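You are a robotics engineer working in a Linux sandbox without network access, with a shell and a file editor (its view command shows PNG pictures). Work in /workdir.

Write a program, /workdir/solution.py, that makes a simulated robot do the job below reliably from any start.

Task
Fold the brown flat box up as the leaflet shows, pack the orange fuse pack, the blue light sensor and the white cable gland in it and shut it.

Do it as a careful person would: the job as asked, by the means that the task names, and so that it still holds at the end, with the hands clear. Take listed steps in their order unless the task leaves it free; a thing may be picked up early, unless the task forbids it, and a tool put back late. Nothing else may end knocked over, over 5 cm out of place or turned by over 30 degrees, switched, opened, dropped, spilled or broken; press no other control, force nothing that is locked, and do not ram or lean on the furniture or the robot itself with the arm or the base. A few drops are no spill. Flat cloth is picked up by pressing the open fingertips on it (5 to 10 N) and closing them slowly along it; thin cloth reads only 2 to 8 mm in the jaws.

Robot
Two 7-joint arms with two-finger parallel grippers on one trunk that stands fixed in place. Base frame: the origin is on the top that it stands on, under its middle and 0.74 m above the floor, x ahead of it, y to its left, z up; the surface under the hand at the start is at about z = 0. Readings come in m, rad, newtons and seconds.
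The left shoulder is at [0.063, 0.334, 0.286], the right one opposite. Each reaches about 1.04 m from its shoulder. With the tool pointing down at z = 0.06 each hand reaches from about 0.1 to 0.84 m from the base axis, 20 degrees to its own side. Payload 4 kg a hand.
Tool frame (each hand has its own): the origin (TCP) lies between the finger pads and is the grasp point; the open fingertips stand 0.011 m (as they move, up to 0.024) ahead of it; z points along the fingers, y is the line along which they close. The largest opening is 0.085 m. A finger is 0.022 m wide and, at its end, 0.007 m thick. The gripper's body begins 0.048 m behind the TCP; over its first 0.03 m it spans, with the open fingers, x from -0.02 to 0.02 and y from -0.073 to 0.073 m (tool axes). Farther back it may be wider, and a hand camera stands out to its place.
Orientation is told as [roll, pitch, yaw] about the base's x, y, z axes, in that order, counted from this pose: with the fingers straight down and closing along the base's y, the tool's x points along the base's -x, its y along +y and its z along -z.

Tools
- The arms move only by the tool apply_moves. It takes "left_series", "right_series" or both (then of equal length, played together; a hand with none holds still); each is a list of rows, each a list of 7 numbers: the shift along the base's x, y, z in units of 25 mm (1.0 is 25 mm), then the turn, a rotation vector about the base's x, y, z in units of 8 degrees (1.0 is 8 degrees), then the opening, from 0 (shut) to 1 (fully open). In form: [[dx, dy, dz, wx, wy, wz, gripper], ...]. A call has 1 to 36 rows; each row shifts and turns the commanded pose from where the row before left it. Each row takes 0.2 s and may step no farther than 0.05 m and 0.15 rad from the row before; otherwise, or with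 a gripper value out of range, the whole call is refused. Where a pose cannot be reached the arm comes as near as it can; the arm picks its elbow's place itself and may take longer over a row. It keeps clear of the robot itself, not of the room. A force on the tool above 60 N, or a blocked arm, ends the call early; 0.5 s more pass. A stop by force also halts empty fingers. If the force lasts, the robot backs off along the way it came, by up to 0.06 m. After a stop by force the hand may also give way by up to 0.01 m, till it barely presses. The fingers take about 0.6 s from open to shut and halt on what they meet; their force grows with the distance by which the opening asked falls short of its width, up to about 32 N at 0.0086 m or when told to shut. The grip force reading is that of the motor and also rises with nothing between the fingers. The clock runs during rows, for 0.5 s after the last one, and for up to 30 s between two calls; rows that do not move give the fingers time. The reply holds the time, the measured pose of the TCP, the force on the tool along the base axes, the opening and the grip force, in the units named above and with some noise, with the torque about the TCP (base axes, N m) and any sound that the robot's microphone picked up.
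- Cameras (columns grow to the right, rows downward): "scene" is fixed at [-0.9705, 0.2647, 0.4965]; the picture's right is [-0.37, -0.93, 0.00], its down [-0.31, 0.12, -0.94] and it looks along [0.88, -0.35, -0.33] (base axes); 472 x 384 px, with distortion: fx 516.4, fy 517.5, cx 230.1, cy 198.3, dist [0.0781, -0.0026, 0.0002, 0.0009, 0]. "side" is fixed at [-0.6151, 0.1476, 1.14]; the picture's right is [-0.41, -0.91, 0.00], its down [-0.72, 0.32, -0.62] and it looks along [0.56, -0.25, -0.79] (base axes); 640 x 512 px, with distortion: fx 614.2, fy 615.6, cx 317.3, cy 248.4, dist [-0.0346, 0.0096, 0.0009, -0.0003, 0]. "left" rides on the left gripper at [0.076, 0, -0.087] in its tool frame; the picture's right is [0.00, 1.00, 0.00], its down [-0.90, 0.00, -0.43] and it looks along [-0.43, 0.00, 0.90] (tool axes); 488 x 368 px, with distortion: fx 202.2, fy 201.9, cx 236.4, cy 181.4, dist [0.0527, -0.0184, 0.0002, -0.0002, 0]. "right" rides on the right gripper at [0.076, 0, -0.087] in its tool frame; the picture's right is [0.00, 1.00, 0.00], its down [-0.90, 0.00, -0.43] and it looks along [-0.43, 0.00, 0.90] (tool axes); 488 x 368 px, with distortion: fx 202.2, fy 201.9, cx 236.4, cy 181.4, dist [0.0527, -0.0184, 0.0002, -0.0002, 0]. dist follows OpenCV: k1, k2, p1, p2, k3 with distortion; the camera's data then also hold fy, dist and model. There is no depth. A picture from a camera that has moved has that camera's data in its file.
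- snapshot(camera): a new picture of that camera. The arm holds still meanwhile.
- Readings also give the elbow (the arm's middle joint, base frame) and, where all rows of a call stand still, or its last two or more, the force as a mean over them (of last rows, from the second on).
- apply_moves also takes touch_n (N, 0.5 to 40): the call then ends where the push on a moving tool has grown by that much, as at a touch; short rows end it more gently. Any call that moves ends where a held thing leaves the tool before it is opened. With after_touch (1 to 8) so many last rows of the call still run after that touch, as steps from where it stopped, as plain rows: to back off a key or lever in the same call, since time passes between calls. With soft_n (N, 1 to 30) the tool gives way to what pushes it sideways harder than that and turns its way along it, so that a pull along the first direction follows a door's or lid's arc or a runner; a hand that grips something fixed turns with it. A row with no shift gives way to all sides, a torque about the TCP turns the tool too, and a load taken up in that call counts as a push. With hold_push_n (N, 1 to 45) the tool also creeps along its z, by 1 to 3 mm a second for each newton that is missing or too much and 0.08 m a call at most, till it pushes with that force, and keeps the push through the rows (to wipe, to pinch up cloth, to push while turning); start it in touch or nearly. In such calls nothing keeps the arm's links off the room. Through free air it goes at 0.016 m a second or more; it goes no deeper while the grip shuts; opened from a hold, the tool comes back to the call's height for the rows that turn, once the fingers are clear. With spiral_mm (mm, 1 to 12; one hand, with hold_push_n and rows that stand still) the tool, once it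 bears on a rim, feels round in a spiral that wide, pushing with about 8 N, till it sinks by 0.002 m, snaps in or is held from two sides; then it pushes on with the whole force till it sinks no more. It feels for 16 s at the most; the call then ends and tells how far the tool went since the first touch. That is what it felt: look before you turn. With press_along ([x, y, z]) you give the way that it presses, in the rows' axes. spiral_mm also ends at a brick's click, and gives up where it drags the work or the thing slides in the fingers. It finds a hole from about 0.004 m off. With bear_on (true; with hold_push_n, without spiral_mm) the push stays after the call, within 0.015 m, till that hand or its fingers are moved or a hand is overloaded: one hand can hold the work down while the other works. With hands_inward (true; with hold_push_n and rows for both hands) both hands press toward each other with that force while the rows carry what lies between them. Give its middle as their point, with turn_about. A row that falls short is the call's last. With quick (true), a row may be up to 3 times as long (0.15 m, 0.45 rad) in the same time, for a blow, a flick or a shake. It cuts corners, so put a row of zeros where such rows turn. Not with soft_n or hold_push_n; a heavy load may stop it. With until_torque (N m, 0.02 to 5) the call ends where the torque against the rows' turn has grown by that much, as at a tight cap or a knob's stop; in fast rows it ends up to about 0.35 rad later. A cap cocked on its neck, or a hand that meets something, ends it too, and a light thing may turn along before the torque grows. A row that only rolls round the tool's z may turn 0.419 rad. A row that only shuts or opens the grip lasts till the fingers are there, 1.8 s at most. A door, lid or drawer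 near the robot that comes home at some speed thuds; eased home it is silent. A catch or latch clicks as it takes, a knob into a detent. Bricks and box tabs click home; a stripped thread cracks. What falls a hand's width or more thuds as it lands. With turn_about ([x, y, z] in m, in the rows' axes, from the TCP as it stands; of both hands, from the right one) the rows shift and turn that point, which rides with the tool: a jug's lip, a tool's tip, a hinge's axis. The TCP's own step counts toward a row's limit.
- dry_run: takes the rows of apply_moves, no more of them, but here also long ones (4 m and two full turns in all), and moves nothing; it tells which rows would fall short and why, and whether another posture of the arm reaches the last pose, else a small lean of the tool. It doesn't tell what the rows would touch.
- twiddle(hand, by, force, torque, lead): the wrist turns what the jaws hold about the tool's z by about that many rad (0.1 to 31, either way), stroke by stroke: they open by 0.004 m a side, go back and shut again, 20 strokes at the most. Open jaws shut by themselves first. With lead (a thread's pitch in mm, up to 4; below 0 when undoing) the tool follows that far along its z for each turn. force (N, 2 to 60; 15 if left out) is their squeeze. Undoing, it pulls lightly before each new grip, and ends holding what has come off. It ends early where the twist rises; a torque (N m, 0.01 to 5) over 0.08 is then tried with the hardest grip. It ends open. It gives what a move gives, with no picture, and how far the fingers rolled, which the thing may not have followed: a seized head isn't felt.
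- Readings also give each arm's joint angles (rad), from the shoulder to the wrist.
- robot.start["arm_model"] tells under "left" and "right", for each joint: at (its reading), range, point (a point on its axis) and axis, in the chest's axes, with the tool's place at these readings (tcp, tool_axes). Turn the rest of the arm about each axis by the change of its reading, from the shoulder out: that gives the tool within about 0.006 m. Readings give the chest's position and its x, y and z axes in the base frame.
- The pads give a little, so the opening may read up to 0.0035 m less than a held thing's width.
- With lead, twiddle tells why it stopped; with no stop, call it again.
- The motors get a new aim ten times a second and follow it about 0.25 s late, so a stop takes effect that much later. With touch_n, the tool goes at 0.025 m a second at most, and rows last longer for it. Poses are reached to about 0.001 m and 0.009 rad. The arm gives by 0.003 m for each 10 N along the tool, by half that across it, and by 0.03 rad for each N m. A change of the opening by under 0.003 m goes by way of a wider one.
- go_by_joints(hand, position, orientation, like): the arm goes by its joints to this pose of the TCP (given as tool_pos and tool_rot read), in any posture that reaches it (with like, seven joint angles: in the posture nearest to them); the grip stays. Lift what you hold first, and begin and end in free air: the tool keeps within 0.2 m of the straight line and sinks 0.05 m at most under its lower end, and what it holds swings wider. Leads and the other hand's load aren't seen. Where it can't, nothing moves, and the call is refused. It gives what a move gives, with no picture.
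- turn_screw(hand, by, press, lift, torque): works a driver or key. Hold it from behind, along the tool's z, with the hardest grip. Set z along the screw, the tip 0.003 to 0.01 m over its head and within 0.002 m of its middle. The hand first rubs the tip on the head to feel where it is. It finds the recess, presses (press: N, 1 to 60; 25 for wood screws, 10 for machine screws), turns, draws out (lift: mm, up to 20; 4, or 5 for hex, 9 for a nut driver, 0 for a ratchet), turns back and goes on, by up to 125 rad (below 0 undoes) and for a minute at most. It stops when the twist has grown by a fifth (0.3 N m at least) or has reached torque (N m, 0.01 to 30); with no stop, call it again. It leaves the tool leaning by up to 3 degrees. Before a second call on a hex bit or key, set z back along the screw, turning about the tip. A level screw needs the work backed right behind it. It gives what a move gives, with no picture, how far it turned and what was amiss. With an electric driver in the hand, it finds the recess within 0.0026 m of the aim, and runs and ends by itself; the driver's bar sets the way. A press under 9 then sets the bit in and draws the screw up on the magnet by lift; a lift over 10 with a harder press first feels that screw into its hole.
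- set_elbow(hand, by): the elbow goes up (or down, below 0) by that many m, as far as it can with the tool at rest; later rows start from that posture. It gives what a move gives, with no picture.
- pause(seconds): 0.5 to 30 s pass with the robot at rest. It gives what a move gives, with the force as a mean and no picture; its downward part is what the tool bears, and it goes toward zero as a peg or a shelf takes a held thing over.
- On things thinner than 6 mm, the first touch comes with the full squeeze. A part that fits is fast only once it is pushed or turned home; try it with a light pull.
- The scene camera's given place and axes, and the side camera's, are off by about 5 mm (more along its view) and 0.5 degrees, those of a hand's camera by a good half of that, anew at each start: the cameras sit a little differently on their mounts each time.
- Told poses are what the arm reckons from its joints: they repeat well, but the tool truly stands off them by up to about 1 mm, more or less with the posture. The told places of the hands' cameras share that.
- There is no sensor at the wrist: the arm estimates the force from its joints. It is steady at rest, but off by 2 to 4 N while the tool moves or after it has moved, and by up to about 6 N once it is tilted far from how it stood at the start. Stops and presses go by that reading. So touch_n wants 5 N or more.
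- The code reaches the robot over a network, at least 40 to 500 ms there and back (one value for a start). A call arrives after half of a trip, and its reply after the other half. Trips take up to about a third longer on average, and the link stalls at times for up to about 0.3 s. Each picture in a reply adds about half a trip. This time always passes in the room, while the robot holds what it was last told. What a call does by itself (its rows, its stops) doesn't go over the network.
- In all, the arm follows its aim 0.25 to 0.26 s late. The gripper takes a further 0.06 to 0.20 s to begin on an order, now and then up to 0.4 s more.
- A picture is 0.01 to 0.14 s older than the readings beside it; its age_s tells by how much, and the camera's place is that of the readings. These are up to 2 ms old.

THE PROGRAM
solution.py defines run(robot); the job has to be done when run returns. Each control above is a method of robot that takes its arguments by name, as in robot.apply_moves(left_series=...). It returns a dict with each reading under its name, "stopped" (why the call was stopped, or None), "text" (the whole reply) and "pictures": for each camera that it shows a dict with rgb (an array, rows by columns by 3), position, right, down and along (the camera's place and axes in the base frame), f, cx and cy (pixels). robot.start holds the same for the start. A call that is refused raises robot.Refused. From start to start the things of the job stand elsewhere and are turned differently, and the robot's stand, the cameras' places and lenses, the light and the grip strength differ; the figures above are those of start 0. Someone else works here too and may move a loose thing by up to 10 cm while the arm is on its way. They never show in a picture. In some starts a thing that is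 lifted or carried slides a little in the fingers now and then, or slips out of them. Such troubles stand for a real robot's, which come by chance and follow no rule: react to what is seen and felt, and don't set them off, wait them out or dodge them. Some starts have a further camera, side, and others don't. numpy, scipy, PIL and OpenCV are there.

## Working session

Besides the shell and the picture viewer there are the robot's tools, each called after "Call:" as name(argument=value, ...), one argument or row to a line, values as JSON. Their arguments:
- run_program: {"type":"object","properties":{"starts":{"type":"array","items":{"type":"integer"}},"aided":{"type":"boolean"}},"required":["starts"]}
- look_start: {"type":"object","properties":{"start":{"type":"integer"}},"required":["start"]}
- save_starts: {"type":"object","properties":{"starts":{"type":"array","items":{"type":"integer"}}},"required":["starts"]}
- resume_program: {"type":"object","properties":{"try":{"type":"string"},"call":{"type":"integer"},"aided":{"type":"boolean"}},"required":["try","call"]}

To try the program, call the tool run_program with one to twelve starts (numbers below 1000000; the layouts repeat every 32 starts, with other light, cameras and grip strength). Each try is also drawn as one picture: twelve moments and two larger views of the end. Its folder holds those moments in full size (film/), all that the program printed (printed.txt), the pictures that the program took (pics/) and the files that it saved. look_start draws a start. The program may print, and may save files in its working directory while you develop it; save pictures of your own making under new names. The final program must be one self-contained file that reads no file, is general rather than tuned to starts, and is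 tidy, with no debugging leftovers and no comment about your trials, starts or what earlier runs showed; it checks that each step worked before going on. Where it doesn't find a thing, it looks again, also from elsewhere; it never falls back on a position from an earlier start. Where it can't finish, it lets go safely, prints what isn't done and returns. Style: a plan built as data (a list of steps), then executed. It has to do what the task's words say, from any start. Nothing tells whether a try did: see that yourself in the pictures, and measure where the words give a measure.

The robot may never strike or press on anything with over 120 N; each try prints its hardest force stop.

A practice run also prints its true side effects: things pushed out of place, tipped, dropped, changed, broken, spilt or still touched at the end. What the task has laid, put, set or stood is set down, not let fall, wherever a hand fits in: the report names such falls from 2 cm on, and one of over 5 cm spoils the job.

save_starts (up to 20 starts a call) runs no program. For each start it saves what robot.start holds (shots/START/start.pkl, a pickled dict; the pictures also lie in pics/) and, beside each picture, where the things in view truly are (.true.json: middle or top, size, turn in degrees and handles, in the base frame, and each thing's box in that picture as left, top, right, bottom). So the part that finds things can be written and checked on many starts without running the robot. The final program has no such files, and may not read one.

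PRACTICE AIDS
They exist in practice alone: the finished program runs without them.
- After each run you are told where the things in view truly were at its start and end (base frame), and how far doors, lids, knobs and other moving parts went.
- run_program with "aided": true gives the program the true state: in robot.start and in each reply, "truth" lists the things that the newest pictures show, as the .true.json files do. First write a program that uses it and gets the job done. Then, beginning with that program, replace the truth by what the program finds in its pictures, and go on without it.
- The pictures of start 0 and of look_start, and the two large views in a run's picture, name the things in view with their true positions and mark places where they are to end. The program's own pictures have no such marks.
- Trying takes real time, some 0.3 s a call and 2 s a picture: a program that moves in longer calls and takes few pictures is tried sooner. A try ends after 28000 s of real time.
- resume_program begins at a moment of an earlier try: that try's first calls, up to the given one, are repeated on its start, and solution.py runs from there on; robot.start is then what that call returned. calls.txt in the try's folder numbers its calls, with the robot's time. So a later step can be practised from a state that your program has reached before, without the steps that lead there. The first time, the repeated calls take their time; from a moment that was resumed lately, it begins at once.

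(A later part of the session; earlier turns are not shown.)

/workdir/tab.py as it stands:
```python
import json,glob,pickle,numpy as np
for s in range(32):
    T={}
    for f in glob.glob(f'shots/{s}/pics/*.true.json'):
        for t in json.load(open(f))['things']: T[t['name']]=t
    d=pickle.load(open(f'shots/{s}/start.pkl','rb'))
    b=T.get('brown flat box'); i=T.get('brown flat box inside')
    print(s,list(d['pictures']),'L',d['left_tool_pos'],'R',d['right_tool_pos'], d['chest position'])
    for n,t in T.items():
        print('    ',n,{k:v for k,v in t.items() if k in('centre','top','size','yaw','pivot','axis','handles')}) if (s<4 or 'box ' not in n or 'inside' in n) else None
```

View /workdir/pics/all0.png

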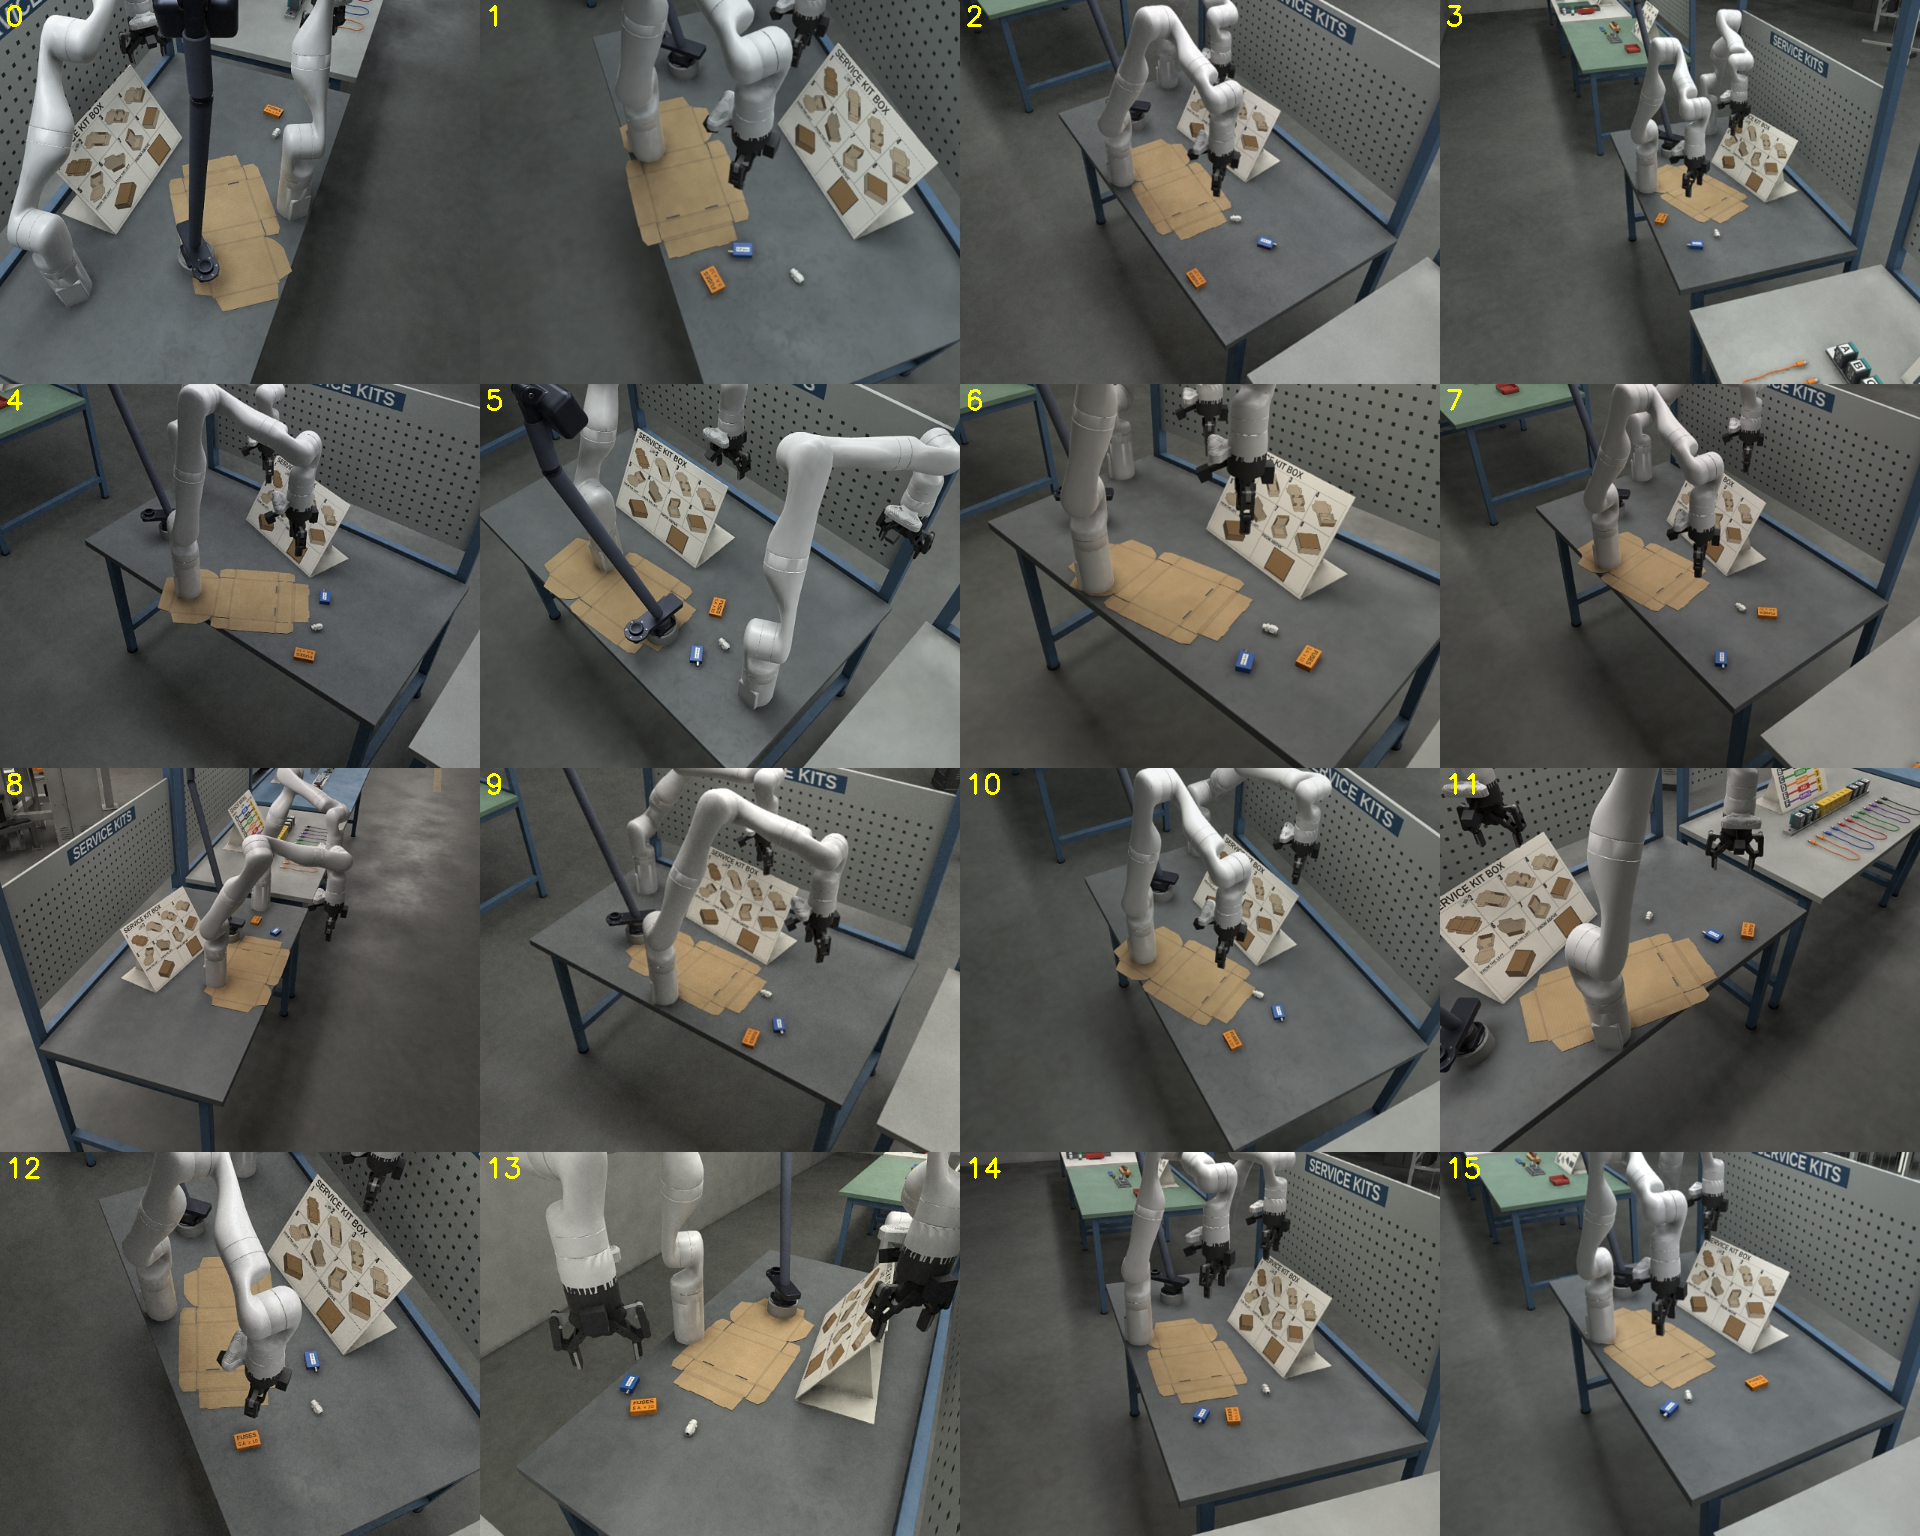

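View /workdir/pics/all1.png

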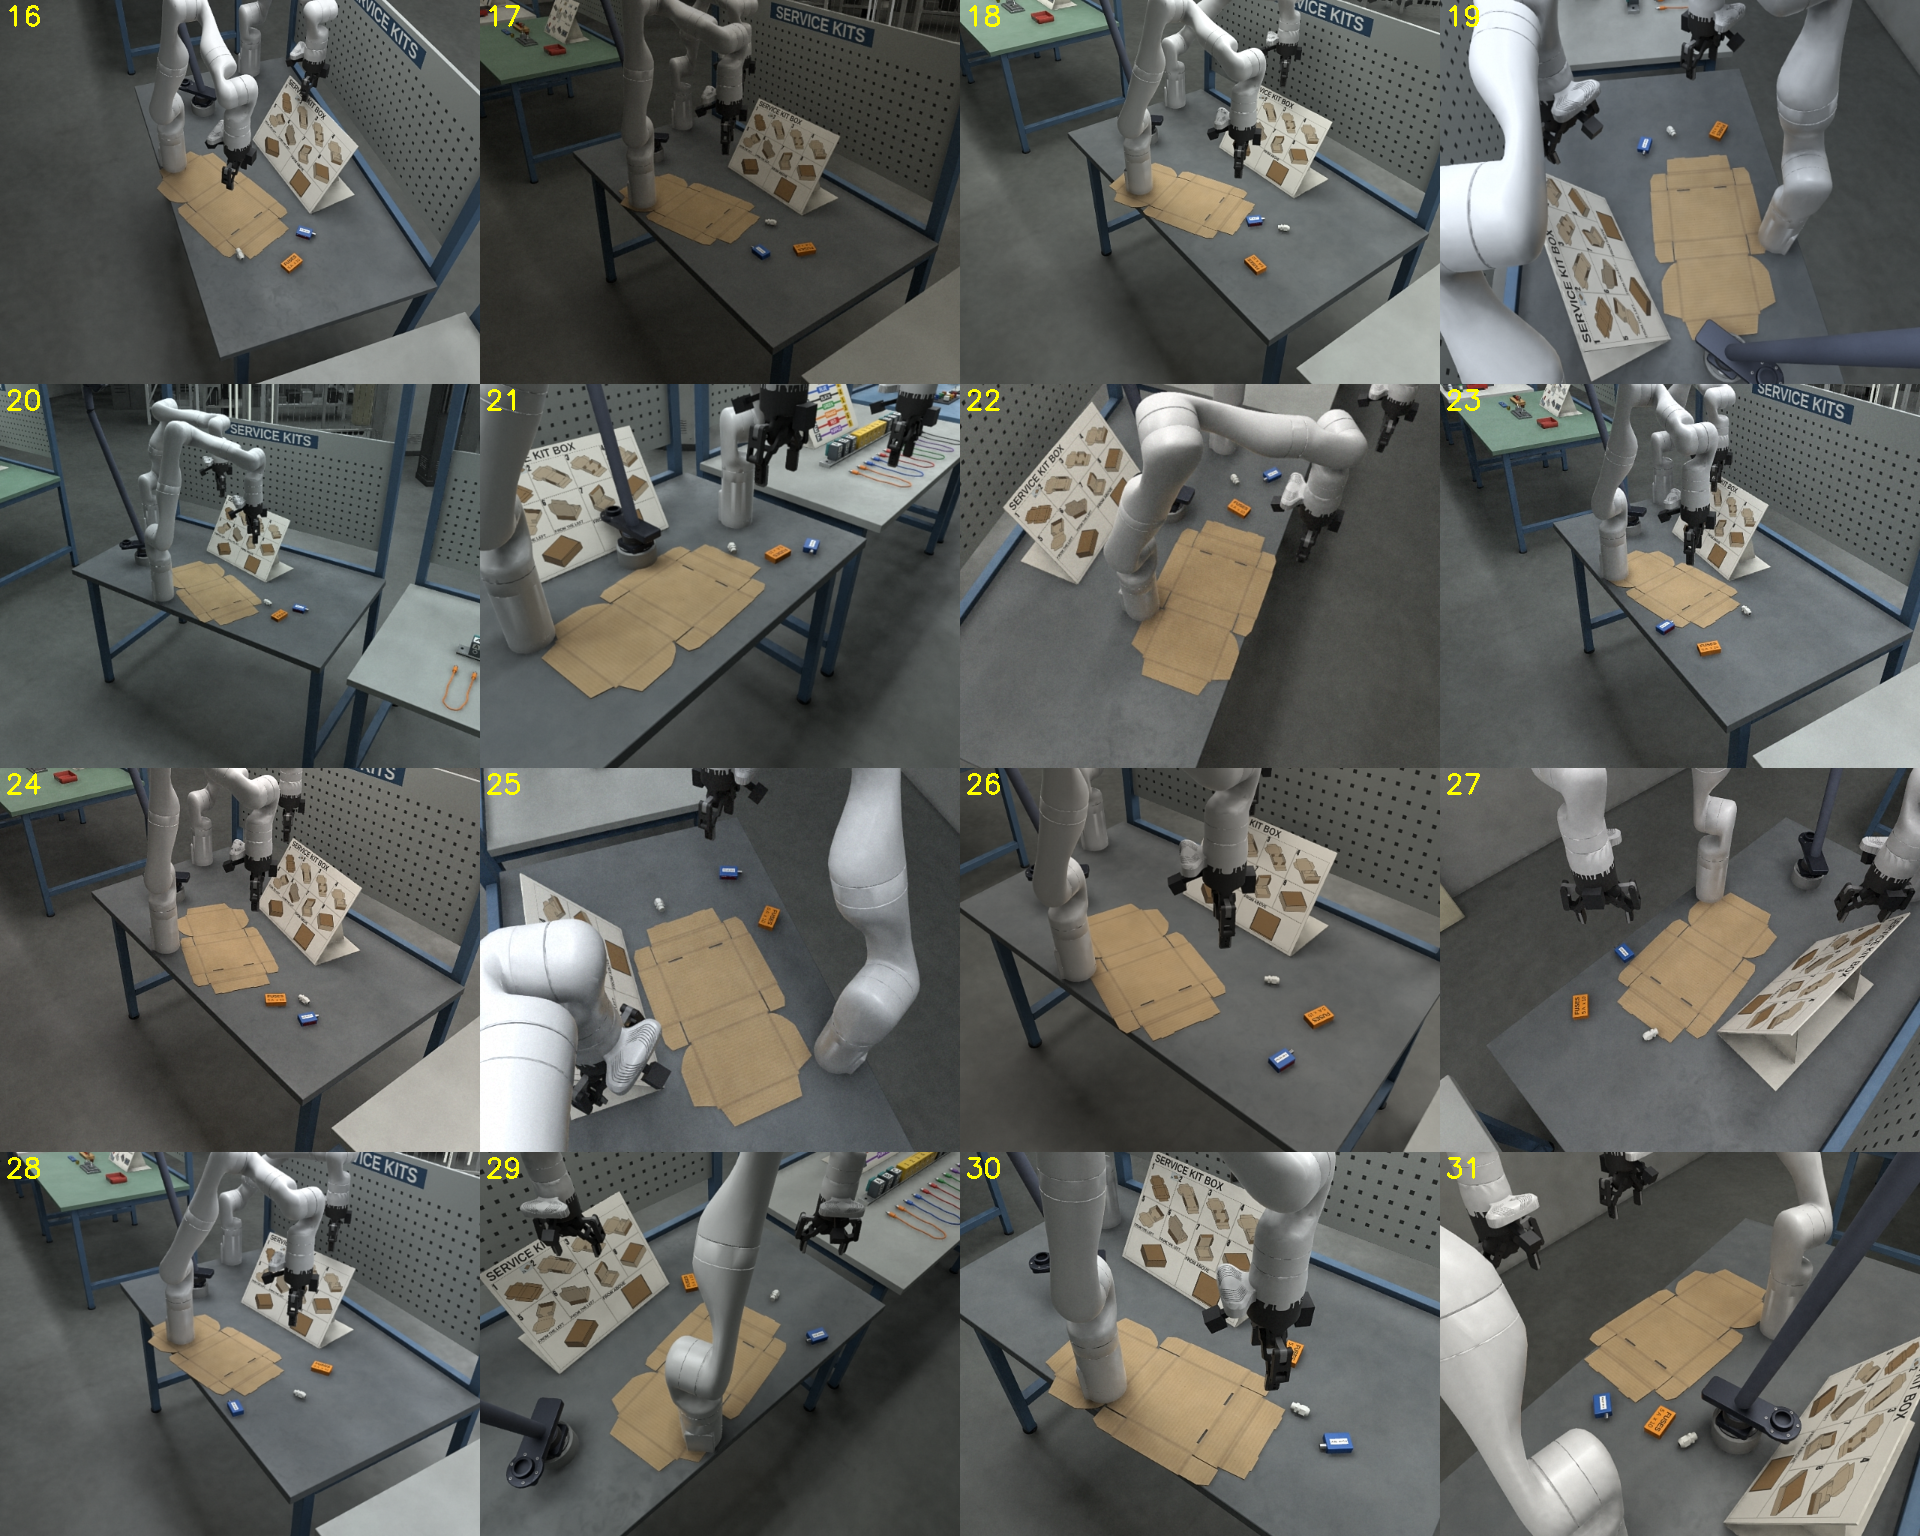

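```bash
cd /workdir; python3 -c "
import pickle,cv2,numpy as np
for s in (30,1,11,29):
    d=pickle.load(open(f'shots/{s}/start.pkl','rb'))
    p=d['pictures']['side']
    cv2.imwrite(f'pics/side{s}.png',cv2.resize(p['rgb'][...,::-1],None,fx=2.2,fy=2.2,interpolation=cv2.INTER_CUBIC))
for s in range(32):
    d=pickle.load(open(f'shots/{s}/start.pkl','rb'))
    print(s,[(c,p['rgb'].shape[:2],p['f'],np.round(p['position'],2).tolist()) for c,p in d['pictures'].items() if c in('scene','side')],[(p['rgb'].shape[:2],p['f']) for c,p in d['pictures'].items() if c in('left',)])
"
```

```text
0 [('scene', (384, 472), 516.4, [-0.97, 0.26, 0.5]), ('side', (512, 640), 614.2, [-0.62, 0.15, 1.14])] [((368, 488), 202.2)]
1 [('scene', (384, 472), 451.8, [0.48, -1.18, 0.48]), ('side', (512, 640), 666.4, [0.6, -1.02, 1.18])] [((368, 488), 202.2)]
2 [('scene', (384, 472), 516.4, [0.38, -1.34, 0.37]), ('side', (512, 640), 666.4, [0.64, -1.6, 1.34])] [((368, 488), 202.2)]
3 [('scene', (384, 472), 516.4, [0.99, -1.23, 0.54]), ('side', (512, 640), 666.4, [1.09, -1.98, 1.22])] [((368, 488), 202.2)]
4 [('scene', (384, 472), 512.0, [0.24, -1.23, 0.49]), ('side', (512, 640), 666.4, [0.12, -1.61, 1.26])] [((368, 488), 202.2)]
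5 [('scene', (384, 472), 364.5, [-0.59, -0.66, 0.42]), ('side', (512, 640), 642.3, [-0.41, -0.64, 1.26])] [((368, 488), 202.2)]
6 [('scene', (384, 472), 491.3, [0.46, -1.26, 0.3]), ('side', (512, 640), 666.4, [0.32, -1.41, 0.88])] [((368, 488), 202.2)]
7 [('scene', (384, 472), 471.1, [0.53, -1.28, 0.44]), ('side', (512, 640), 666.4, [0.52, -1.76, 1.17])] [((368, 488), 202.2)]
8 [('scene', (384, 472), 516.4, [0.31, -1.27, 0.67]), ('side', (512, 640), 666.4, [0.67, -1.86, 1.35])] [((368, 488), 202.2)]
9 [('scene', (384, 472), 516.4, [-0.05, -1.86, 0.59]), ('side', (512, 640), 666.4, [0.0, -1.53, 1.23])] [((368, 488), 202.2)]
10 [('scene', (384, 472), 516.4, [0.58, -1.46, 0.66]), ('side', (512, 640), 666.4, [0.63, -1.43, 1.39])] [((368, 488), 202.2)]
11 [('scene', (384, 472), 394.3, [0.98, -0.99, 0.54]), ('side', (512, 640), 497.3, [-0.44, -0.51, 0.8])] [((368, 488), 202.2)]
12 [('scene', (384, 472), 516.4, [0.93, -1.41, 0.55]), ('side', (512, 640), 666.4, [0.59, -1.03, 1.23])] [((368, 488), 202.2)]
13 [('scene', (384, 472), 516.4, [0.73, -0.97, 0.38]), ('side', (512, 640), 485.1, [0.96, -0.46, 0.68])] [((368, 488), 202.2)]
14 [('scene', (384, 472), 506.3, [0.41, -1.18, 0.47]), ('side', (512, 640), 666.4, [1.0, -1.63, 0.95])] [((368, 488), 202.2)]
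15 [('scene', (384, 472), 427.8, [0.85, -1.0, 0.34]), ('side', (512, 640), 666.4, [0.77, -1.68, 0.97])] [((368, 488), 202.2)]
16 [('scene', (384, 472), 514.7, [0.75, -1.13, 0.52]), ('side', (512, 640), 666.4, [0.86, -1.4, 1.38])] [((368, 488), 202.2)]
17 [('scene', (384, 472), 455.3, [0.45, -1.25, 0.31]), ('side', (512, 640), 666.4, [0.56, -1.78, 1.0])] [((368, 488), 202.2)]
18 [('scene', (384, 472), 516.4, [0.64, -1.17, 0.56]), ('side', (512, 640), 666.4, [0.51, -1.75, 1.13])] [((368, 488), 202.2)]
19 [('scene', (384, 472), 516.4, [1.1, -1.2, 0.46]), ('side', (512, 640), 497.9, [0.01, 0.17, 0.91])] [((368, 488), 202.2)]
20 [('scene', (384, 472), 516.4, [0.5, -1.48, 0.63]), ('side', (512, 640), 666.4, [-0.0, -2.19, 1.19])] [((368, 488), 202.2)]
21 [('scene', (384, 472), 516.4, [0.85, 1.11, 0.49]), ('side', (512, 640), 558.7, [0.76, -0.55, 0.61])] [((368, 488), 202.2)]
22 [('scene', (384, 472), 516.4, [0.86, 0.57, 0.32]), ('side', (512, 640), 666.4, [0.44, -0.88, 1.21])] [((368, 488), 202.2)]
23 [('scene', (384, 472), 516.4, [0.36, -1.26, 0.32]), ('side', (512, 640), 666.4, [0.65, -1.77, 0.99])] [((368, 488), 202.2)]
24 [('scene', (384, 472), 516.4, [0.34, -1.55, 0.47]), ('side', (512, 640), 666.4, [0.51, -1.71, 1.06])] [((368, 488), 202.2)]
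25 [('scene', (384, 472), 516.4, [0.31, -1.28, 0.39]), ('side', (512, 640), 551.9, [0.16, 0.04, 0.87])] [((368, 488), 202.2)]
26 [('scene', (384, 472), 516.4, [0.81, -1.43, 0.51]), ('side', (512, 640), 666.4, [0.29, -1.31, 0.93])] [((368, 488), 202.2)]
27 [('scene', (384, 472), 516.4, [0.53, -1.25, 0.44]), ('side', (512, 640), 476.8, [0.88, -0.44, 0.85])] [((368, 488), 202.2)]
28 [('scene', (384, 472), 516.4, [0.96, -1.4, 0.37]), ('side', (512, 640), 666.4, [0.65, -1.73, 1.02])] [((368, 488), 202.2)]
29 [('scene', (384, 472), 488.2, [0.45, -1.14, 0.4]), ('side', (512, 640), 489.3, [-0.28, -0.39, 0.82])] [((368, 488), 202.2)]
30 [('scene', (384, 472), 516.4, [0.45, -1.48, 0.61]), ('side', (512, 640), 620.4, [0.18, -0.97, 0.8])] [((368, 488), 202.2)]
31 [('scene', (384, 472), 516.4, [0.96, 0.77, 0.35]), ('side', (512, 640), 530.1, [-0.15, 0.42, 0.7])] [((368, 488), 202.2)]
```

View /workdir/pics/side30.png

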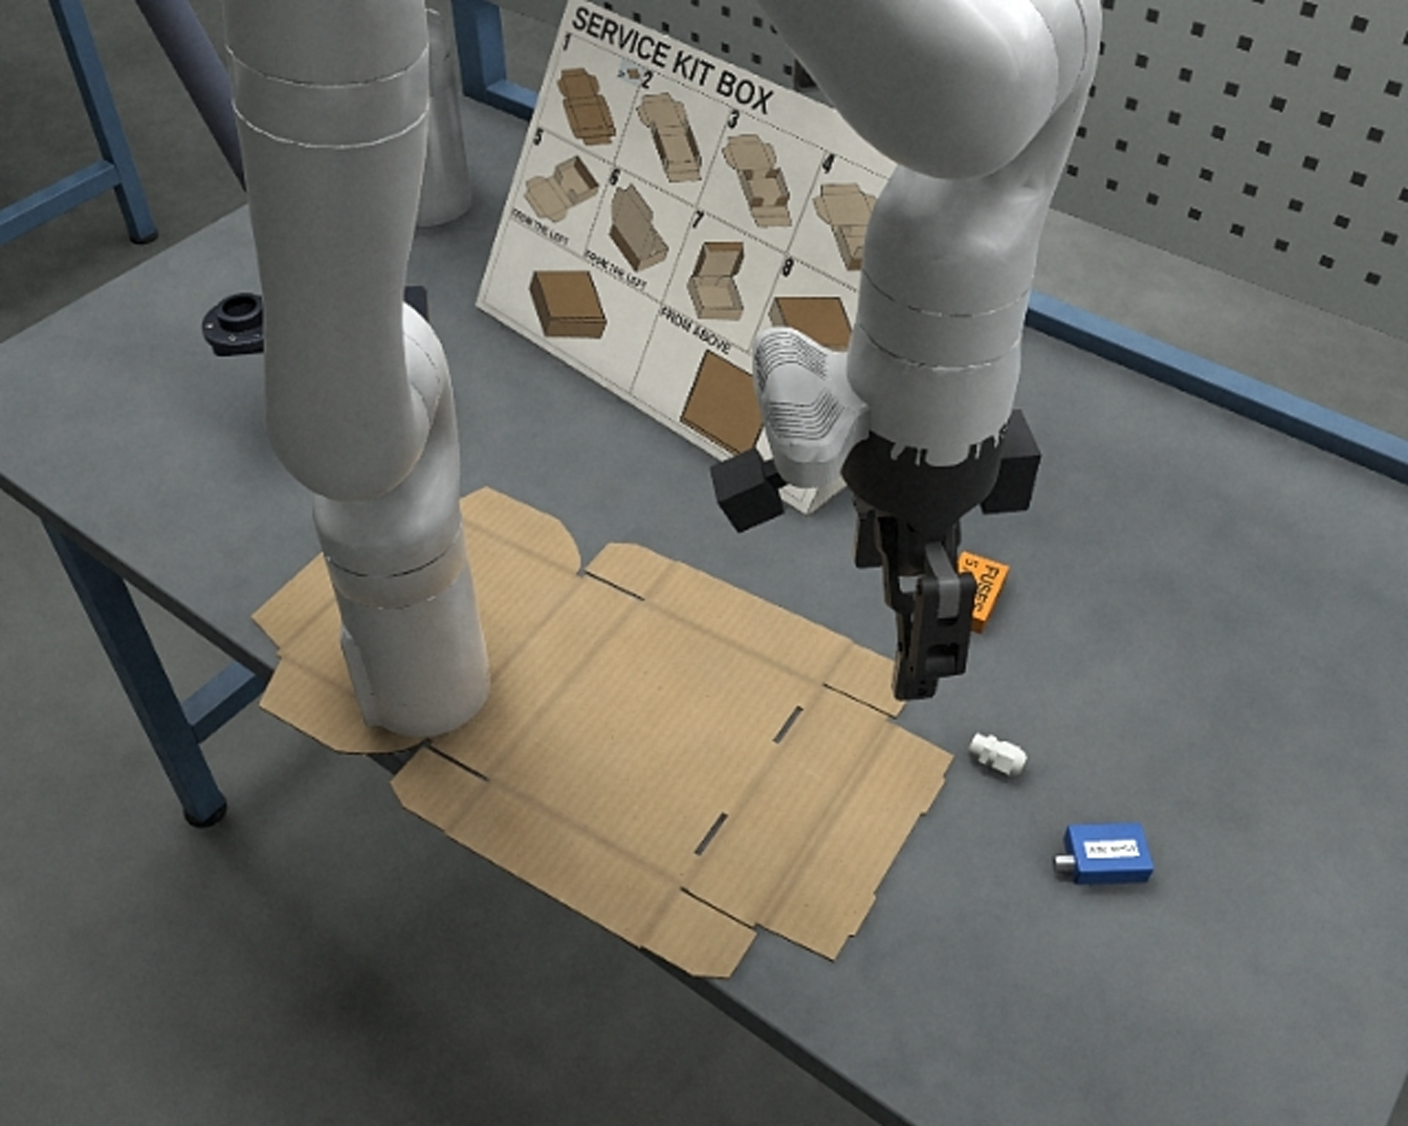

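View /workdir/pics/side1.png

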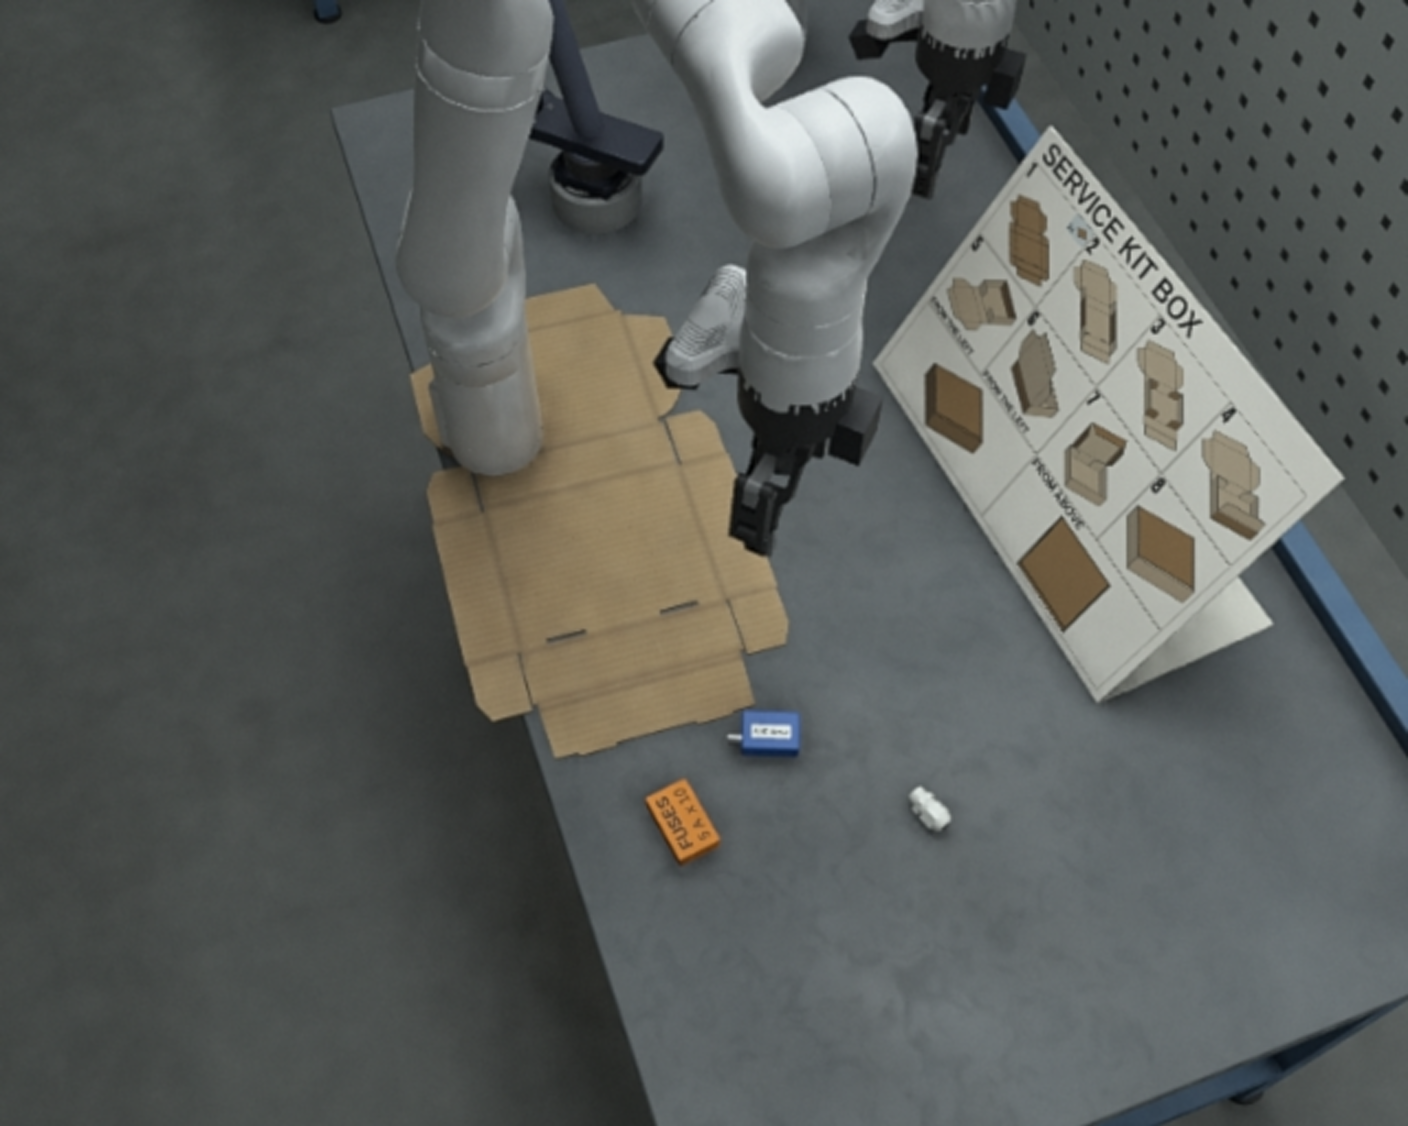

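```bash
cd /workdir; cat > solution.py <<'E'
import numpy as np, time, os, pickle
from scipy.spatial.transform import Rotation as Rot
R0=np.diag([-1.,1,-1])
def Rof(rpy): return Rot.from_euler('xyz',rpy).as_matrix()@R0
class B:
    def __init__(s,robot):
        s.r=robot; s.last=robot.start; s.g={'left':1.,'right':1.}
    def pose(s,h): return np.array(s.last[h+'_tool_pos']),Rof(s.last[h+'_tool_rot'])
    def go(s,h,p,R,g=None,**k):
        p0,Ra=s.pose(h)
        if g is not None: s.g[h]=g
        d=np.array(p)-p0; w=Rot.from_matrix(R@Ra.T).as_rotvec()
        n=int(max(1,np.ceil(np.linalg.norm(d)/0.04),np.ceil(np.linalg.norm(w)/0.14)))
        rows=[[*(d/n/0.025),*(np.degrees(w)/n/8),s.g[h]]]*n
        t=time.time()
        s.last=s.r.apply_moves(**{h+'_series':[list(map(float,r)) for r in rows]},**k)
        print('go',h,np.round(p,3),n,'real',round(time.time()-t,2),list(s.last['pictures']))
        print(s.last['text'])
    def snap(s,c):
        t=time.time()
        r=s.r.snapshot(camera=c); print('snap',time.time()-t,r.keys()); return r['pictures'][c]
def camR(along,up=(0,0,1)):
    a=np.array(along,float);a/=np.linalg.norm(a)
    r=np.cross(a,up);r/=np.linalg.norm(r);d=np.cross(a,r)
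    C=np.array([[0,1,0],[-0.9026,0,-0.4305],[-0.4305,0,0.9026]]).T
    return np.array([r,d,a]).T@C.T
def run(robot):
    print(os.getcwd(),os.listdir('.'),os.path.exists('/workdir/tab.py'),os.getuid())
    b=B(robot)
    c=np.array([0.39,0.096,0.133]); u=np.array([0.682,-0.731,0]); n=np.array([-0.731,-0.682,0])
    p,R=b.pose('left'); b.go('left',p+[0,0,0.15],R)
    b.go('left',[0.3,0.3,0.45],R)
    al=-n*0.8+np.array([0,0,-0.6])
    Rt=camR(al,(0,0,-1))
    for off in (0.0,0.1,-0.1):
        cam=c+u*off-al*0.22+[0,0,0.02]
        p=cam-Rt@np.array([0.076,0,-0.087])
        b.go('right',p,Rt)
        b.snap('right')
E
```

```text
(no output)
```

Call:
run_program(
  starts=[0],
  aided=true,
)

```text
start 0: the program ran to its end; ended at 16 s after 8 calls; force stops 0; side effects: none; picture: runs/003_start0/film.png
truly, at the start (base frame, m): brown flat box middle [0.148, -0.138, 0.002], turned 80.0 degrees; orange fuse pack middle [0.448, -0.462, 0.009], turned -142.0 degrees; brown flat box inside top [0.146, -0.138, 0.003], turned 80.0 degrees; blue light sensor middle [0.272, -0.449, 0.009], turned -65.0 degrees; white cable gland middle [0.348, -0.423, 0.01], turned -54.0 degrees; leaflet middle [0.39, 0.096, 0.133], turned -47.0 degrees; brown flat box inner wall middle [0.31, -0.166, 0.002], turned to -0.0 degrees (shut 90.0, open 0.0); brown flat box right front ear middle [0.274, -0.036, 0.002], turned to -0.0 degrees (shut 90.0, open 0.0); brown flat box wall top middle [0.282, -0.161, 0.002], turned to -0.0 degrees (shut 90.0, open 0.0); brown flat box front wall middle [0.253, -0.156, 0.002], turned to -0.0 degrees (shut 90.0, open 0.0)
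truly, at the end (base frame, m): brown flat box middle [0.148, -0.138, 0.002], turned 80.0 degrees; orange fuse pack middle [0.448, -0.462, 0.009], turned -142.0 degrees; brown flat box inside top [0.146, -0.138, 0.003], turned 80.0 degrees; white cable gland middle [0.348, -0.423, 0.01], turned -54.0 degrees; leaflet middle [0.39, 0.096, 0.133], turned -47.0 degrees; brown flat box right front ear middle [0.274, -0.036, 0.002], turned to -0.0 degrees (shut 90.0, open 0.0); brown flat box right side middle [0.168, -0.018, 0.002], turned to 0.0 degrees (shut 90.0, open 0.0); brown flat box front wall middle [0.253, -0.156, 0.002], turned to -0.0 degrees (shut 90.0, open 0.0); brown flat box wall top middle [0.282, -0.161, 0.002], turned to -0.0 degrees (shut 90.0, open 0.0); brown flat box inner wall middle [0.31, -0.166, 0.002], turned to -0.0 degrees (shut 90.0, open 0.0); brown flat box back wall middle [0.042, -0.12, 0.002], turned to -0.0 degrees (shut 90.0, open 0.0); brown flat box right lid wing middle [-0.043, 0.007, 0.002], turned to 0.0 degrees (shut 90.0, open 0.0)
truly, parts that move: brown flat box inner wall turns from 90 (shut) to 0 (open) degrees: -0 at the start, -0 to -0 on the way, -0 at the end; brown flat box right front ear turns from 90 (shut) to 0 (open) degrees: -0 at the start, -0 to -0 on the way, -0 at the end; brown flat box wall top turns from 90 (shut) to 0 (open) degrees: -0 at the start, -0 to -0 on the way, -0 at the end; brown flat box front wall turns from 90 (shut) to 0 (open) degrees: -0 at the start, -0 to -0 on the way, -0 at the end; brown flat box right side turns from 90 (shut) to 0 (open) degrees: 0 at the start, 0 to 0 on the way, 0 at the end; brown flat box back wall turns from 90 (shut) to 0 (open) degrees: -0 at the start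, -0 to -0 on the way, -0 at the end; brown flat box left front ear turns from 90 (shut) to 0 (open) degrees: -0 at the start, -0 to -0 on the way, -0 at the end; brown flat box left side turns from 90 (shut) to 0 (open) degrees: 0 at the start, 0 to 0 on the way, 0 at the end
-0.171, 0.143, 1.552, 0.028, 1.758, 2.974]
left_elbow: [-0.0059, 0.357, 0.701]
right_tool_pos: [0.3402, 0.0498, 0.2422]
right_tool_rot: [-0.003, -0.48, 0.751]
right_wrist_force: [0.7, -0.5, 0.2]
right_torque: [0.12, 0.03, 0.09]
right_gripper_width: 0.0852
right_grip_force: 0.2
right_joint angles: [2.084, 0.721, 1.73, 2.037, -1.089, 0.962, -2.327]
right_elbow: [-0.0669, -0.0781, 0.598]
right joints allow a turn about the tool's z of: [0.0, -6.283]
chest position: [-0.0, -0.0001, 0.2858]
chest axes: [[1.0, 0.0, 0.0], [0.0, 1.0, 0.0], [0.0, 0.0, 1.0]]
snap 1.8035099506378174 dict_keys(['stopped', 'text', 'taken', 'truth', 'pictures'])
go right [ 0.408 -0.024  0.243] 3 real 1.72 []
clock: 12.9
left_tool_pos: [0.2985, 0.3003, 0.4502]
left_tool_rot: [0.001, -0.004, 0.003]
left_wrist_force: [-2.7, -3.0, -1.0]
left_torque: [0.18, -0.05, 0.01]
left_gripper_width: 0.0849
left_grip_force: 0.1
left_joint angles: [0.309, -0.171, 0.143, 1.552, 0.026, 1.758, 2.974]
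left_elbow: [-0.0059, 0.357, 0.701]
right_tool_pos: [0.4087, -0.025, 0.2445]
right_tool_rot: [0.003, -0.484, 0.749]
right_wrist_force: [0.0, -0.1, -0.4]
right_torque: [0.12, 0.04, -0.04]
right_gripper_width: 0.0852
right_grip_force: 0.0
right_joint angles: [1.824, 0.581, 1.662, 2.07, -1.082, 0.932, -2.058]
right_elbow: [0.013, -0.0981, 0.6339]
right joints allow a turn about the tool's z of: [1.047, -6.283]
chest position: [-0.0, -0.0001, 0.2858]
chest axes: [[1.0, 0.0, 0.0], [0.0, 1.0, 0.0001], [0.0, -0.0001, 1.0]]
snap 1.1704952716827393 dict_keys(['stopped', 'text', 'taken', 'truth', 'pictures'])
go right [0.272 0.123 0.243] 6 real 2.68 []
clock: 15.4
left_tool_pos: [0.2985, 0.3003, 0.4502]
left_tool_rot: [0.001, -0.002, 0.003]
left_wrist_force: [-2.1, -3.0, -1.0]
left_torque: [0.17, 0.05, 0.01]
left_gripper_width: 0.0849
left_grip_force: 0.1
left_joint angles: [0.309, -0.171, 0.143, 1.552, 0.028, 1.758, 2.974]
left_elbow: [-0.0059, 0.357, 0.701]
right_tool_pos: [0.2711, 0.1233, 0.2426]
right_tool_rot: [-0.003, -0.483, 0.749]
right_wrist_force: [0.3, -0.2, -1.0]
right_torque: [0.25, 0.06, 0.07]
right_gripper_width: 0.0852
right_grip_force: 0.1
right_joint angles: [2.255, 0.752, 1.632, 1.927, -0.976, 0.906, -2.698]
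right_elbow: [-0.1149, -0.0961, 0.589]
right joints allow a turn about the tool's z of: [0.0, -6.283]
chest position: [-0.0, -0.0001, 0.2858]
chest axes: [[1.0, 0.0, 0.0], [0.0, 1.0, 0.0001], [0.0, -0.0001, 1.0]]
snap 1.2269866466522217 dict_keys(['stopped', 'text', 'taken', 'truth', 'pictures'])
```

```bash
cd /workdir; ls -R runs/003_start0; head -30 runs/003_start0/printed.txt; cat runs/003_start0/calls.txt; python3 -c "
import cv2,glob,numpy as np
f=sorted(glob.glob('runs/003_start0/pics/*right.png'))[-3:]
print(f)
ims=[cv2.resize(cv2.rotate(cv2.imread(x),cv2.ROTATE_180),None,fx=3,fy=3,interpolation=cv2.INTER_CUBIC) for x in f]
for i,m in enumerate(ims): cv2.imwrite(f'pics/leaf{i}.png',m)
"
```

```text
runs/003_start0:
calls.txt
film
film.png
pics
printed.txt
solution.py

runs/003_start0/film:
00_0s.png
01_0s.png
02_0s.png
03_11s.png
04_11s.png
05_11s.png
06_11s.png
07_11s.png
08_11s.png
09_16s.png
10_16s.png
11_16s.png

runs/003_start0/pics:
000_left.json
000_left.png
000_right.json
000_right.png
000_scene.json
000_scene.png
000_side.json
000_side.png
005_right.json
005_right.png
007_right.json
007_right.png
009_right.json
009_right.png
/workdir/runs/003_start0 ['.link', 'solution.py', 'printed.txt', 'pics'] True 1000
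go left [ 0.538 -0.072  0.454] 4 real 1.78 []
clock: 1.4
left_tool_pos: [0.5376, -0.072, 0.3641]
left_tool_rot: [-0.002, -0.002, 0.002]
left_wrist_force: [-0.9, -0.4, -2.0]
left_torque: [0.05, -0.17, -0.13]
left_gripper_width: 0.0852
left_grip_force: 0.1
left_joint angles: [0.698, 0.972, 0.033, 0.099, -0.031, 2.07, 2.445]
left_elbow: [0.3301, 0.11, 0.523]
left hand out of reach, approached as far as the arm can: row 2 (row 2: joint 6 at its end (1 is at the shoulder); short by 0.016 m and 0.0 rad)
right_tool_pos: [0.4425, -0.6087, 0.2889]
right_tool_rot: [0.0, 0.0, 0.0]
right_wrist_force: [-0.8, 0.4, 0.2]
right_torque: [-0.02, -0.09, 0.04]
right_gripper_width: 0.0852
right_grip_force: 0.0
right_joint angles: [-0.375, 0.419, 0.394, 1.408, -0.161, 1.346, -2.365]
right_elbow: [0.2189, -0.3989, 0.6691]
left joints allow a turn about the tool's z of: [0.524, -5.411]
chest position: [-0.0, -0.0001, 0.2858]
chest axes: [[1.0, 0.0, 0.0], [0.0, 1.0, 0.0], [0.0, 0.0, 1.0]]
go left [0.3  0.3  0.45] 12 real 3.7 []
clock: 5.0
left_tool_pos: [0.2985, 0.2999, 0.45]
left_tool_rot: [-0.001, -0.004, 0.002]
left_wrist_force: [-1.6, -3.0, -1.4]
left_torque: [0.25, -0.01, -0.06]
left_gripper_width: 0.0849
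1 1.4 s apply_moves
2 5.0 s apply_moves
3 11.1 s apply_moves
4 11.4 s snapshot
5 12.9 s apply_moves
6 13.3 s snapshot
7 15.4 s apply_moves
8 15.8 s snapshot
['runs/003_start0/pics/005_right.png', 'runs/003_start0/pics/007_right.png', 'runs/003_start0/pics/009_right.png']
```

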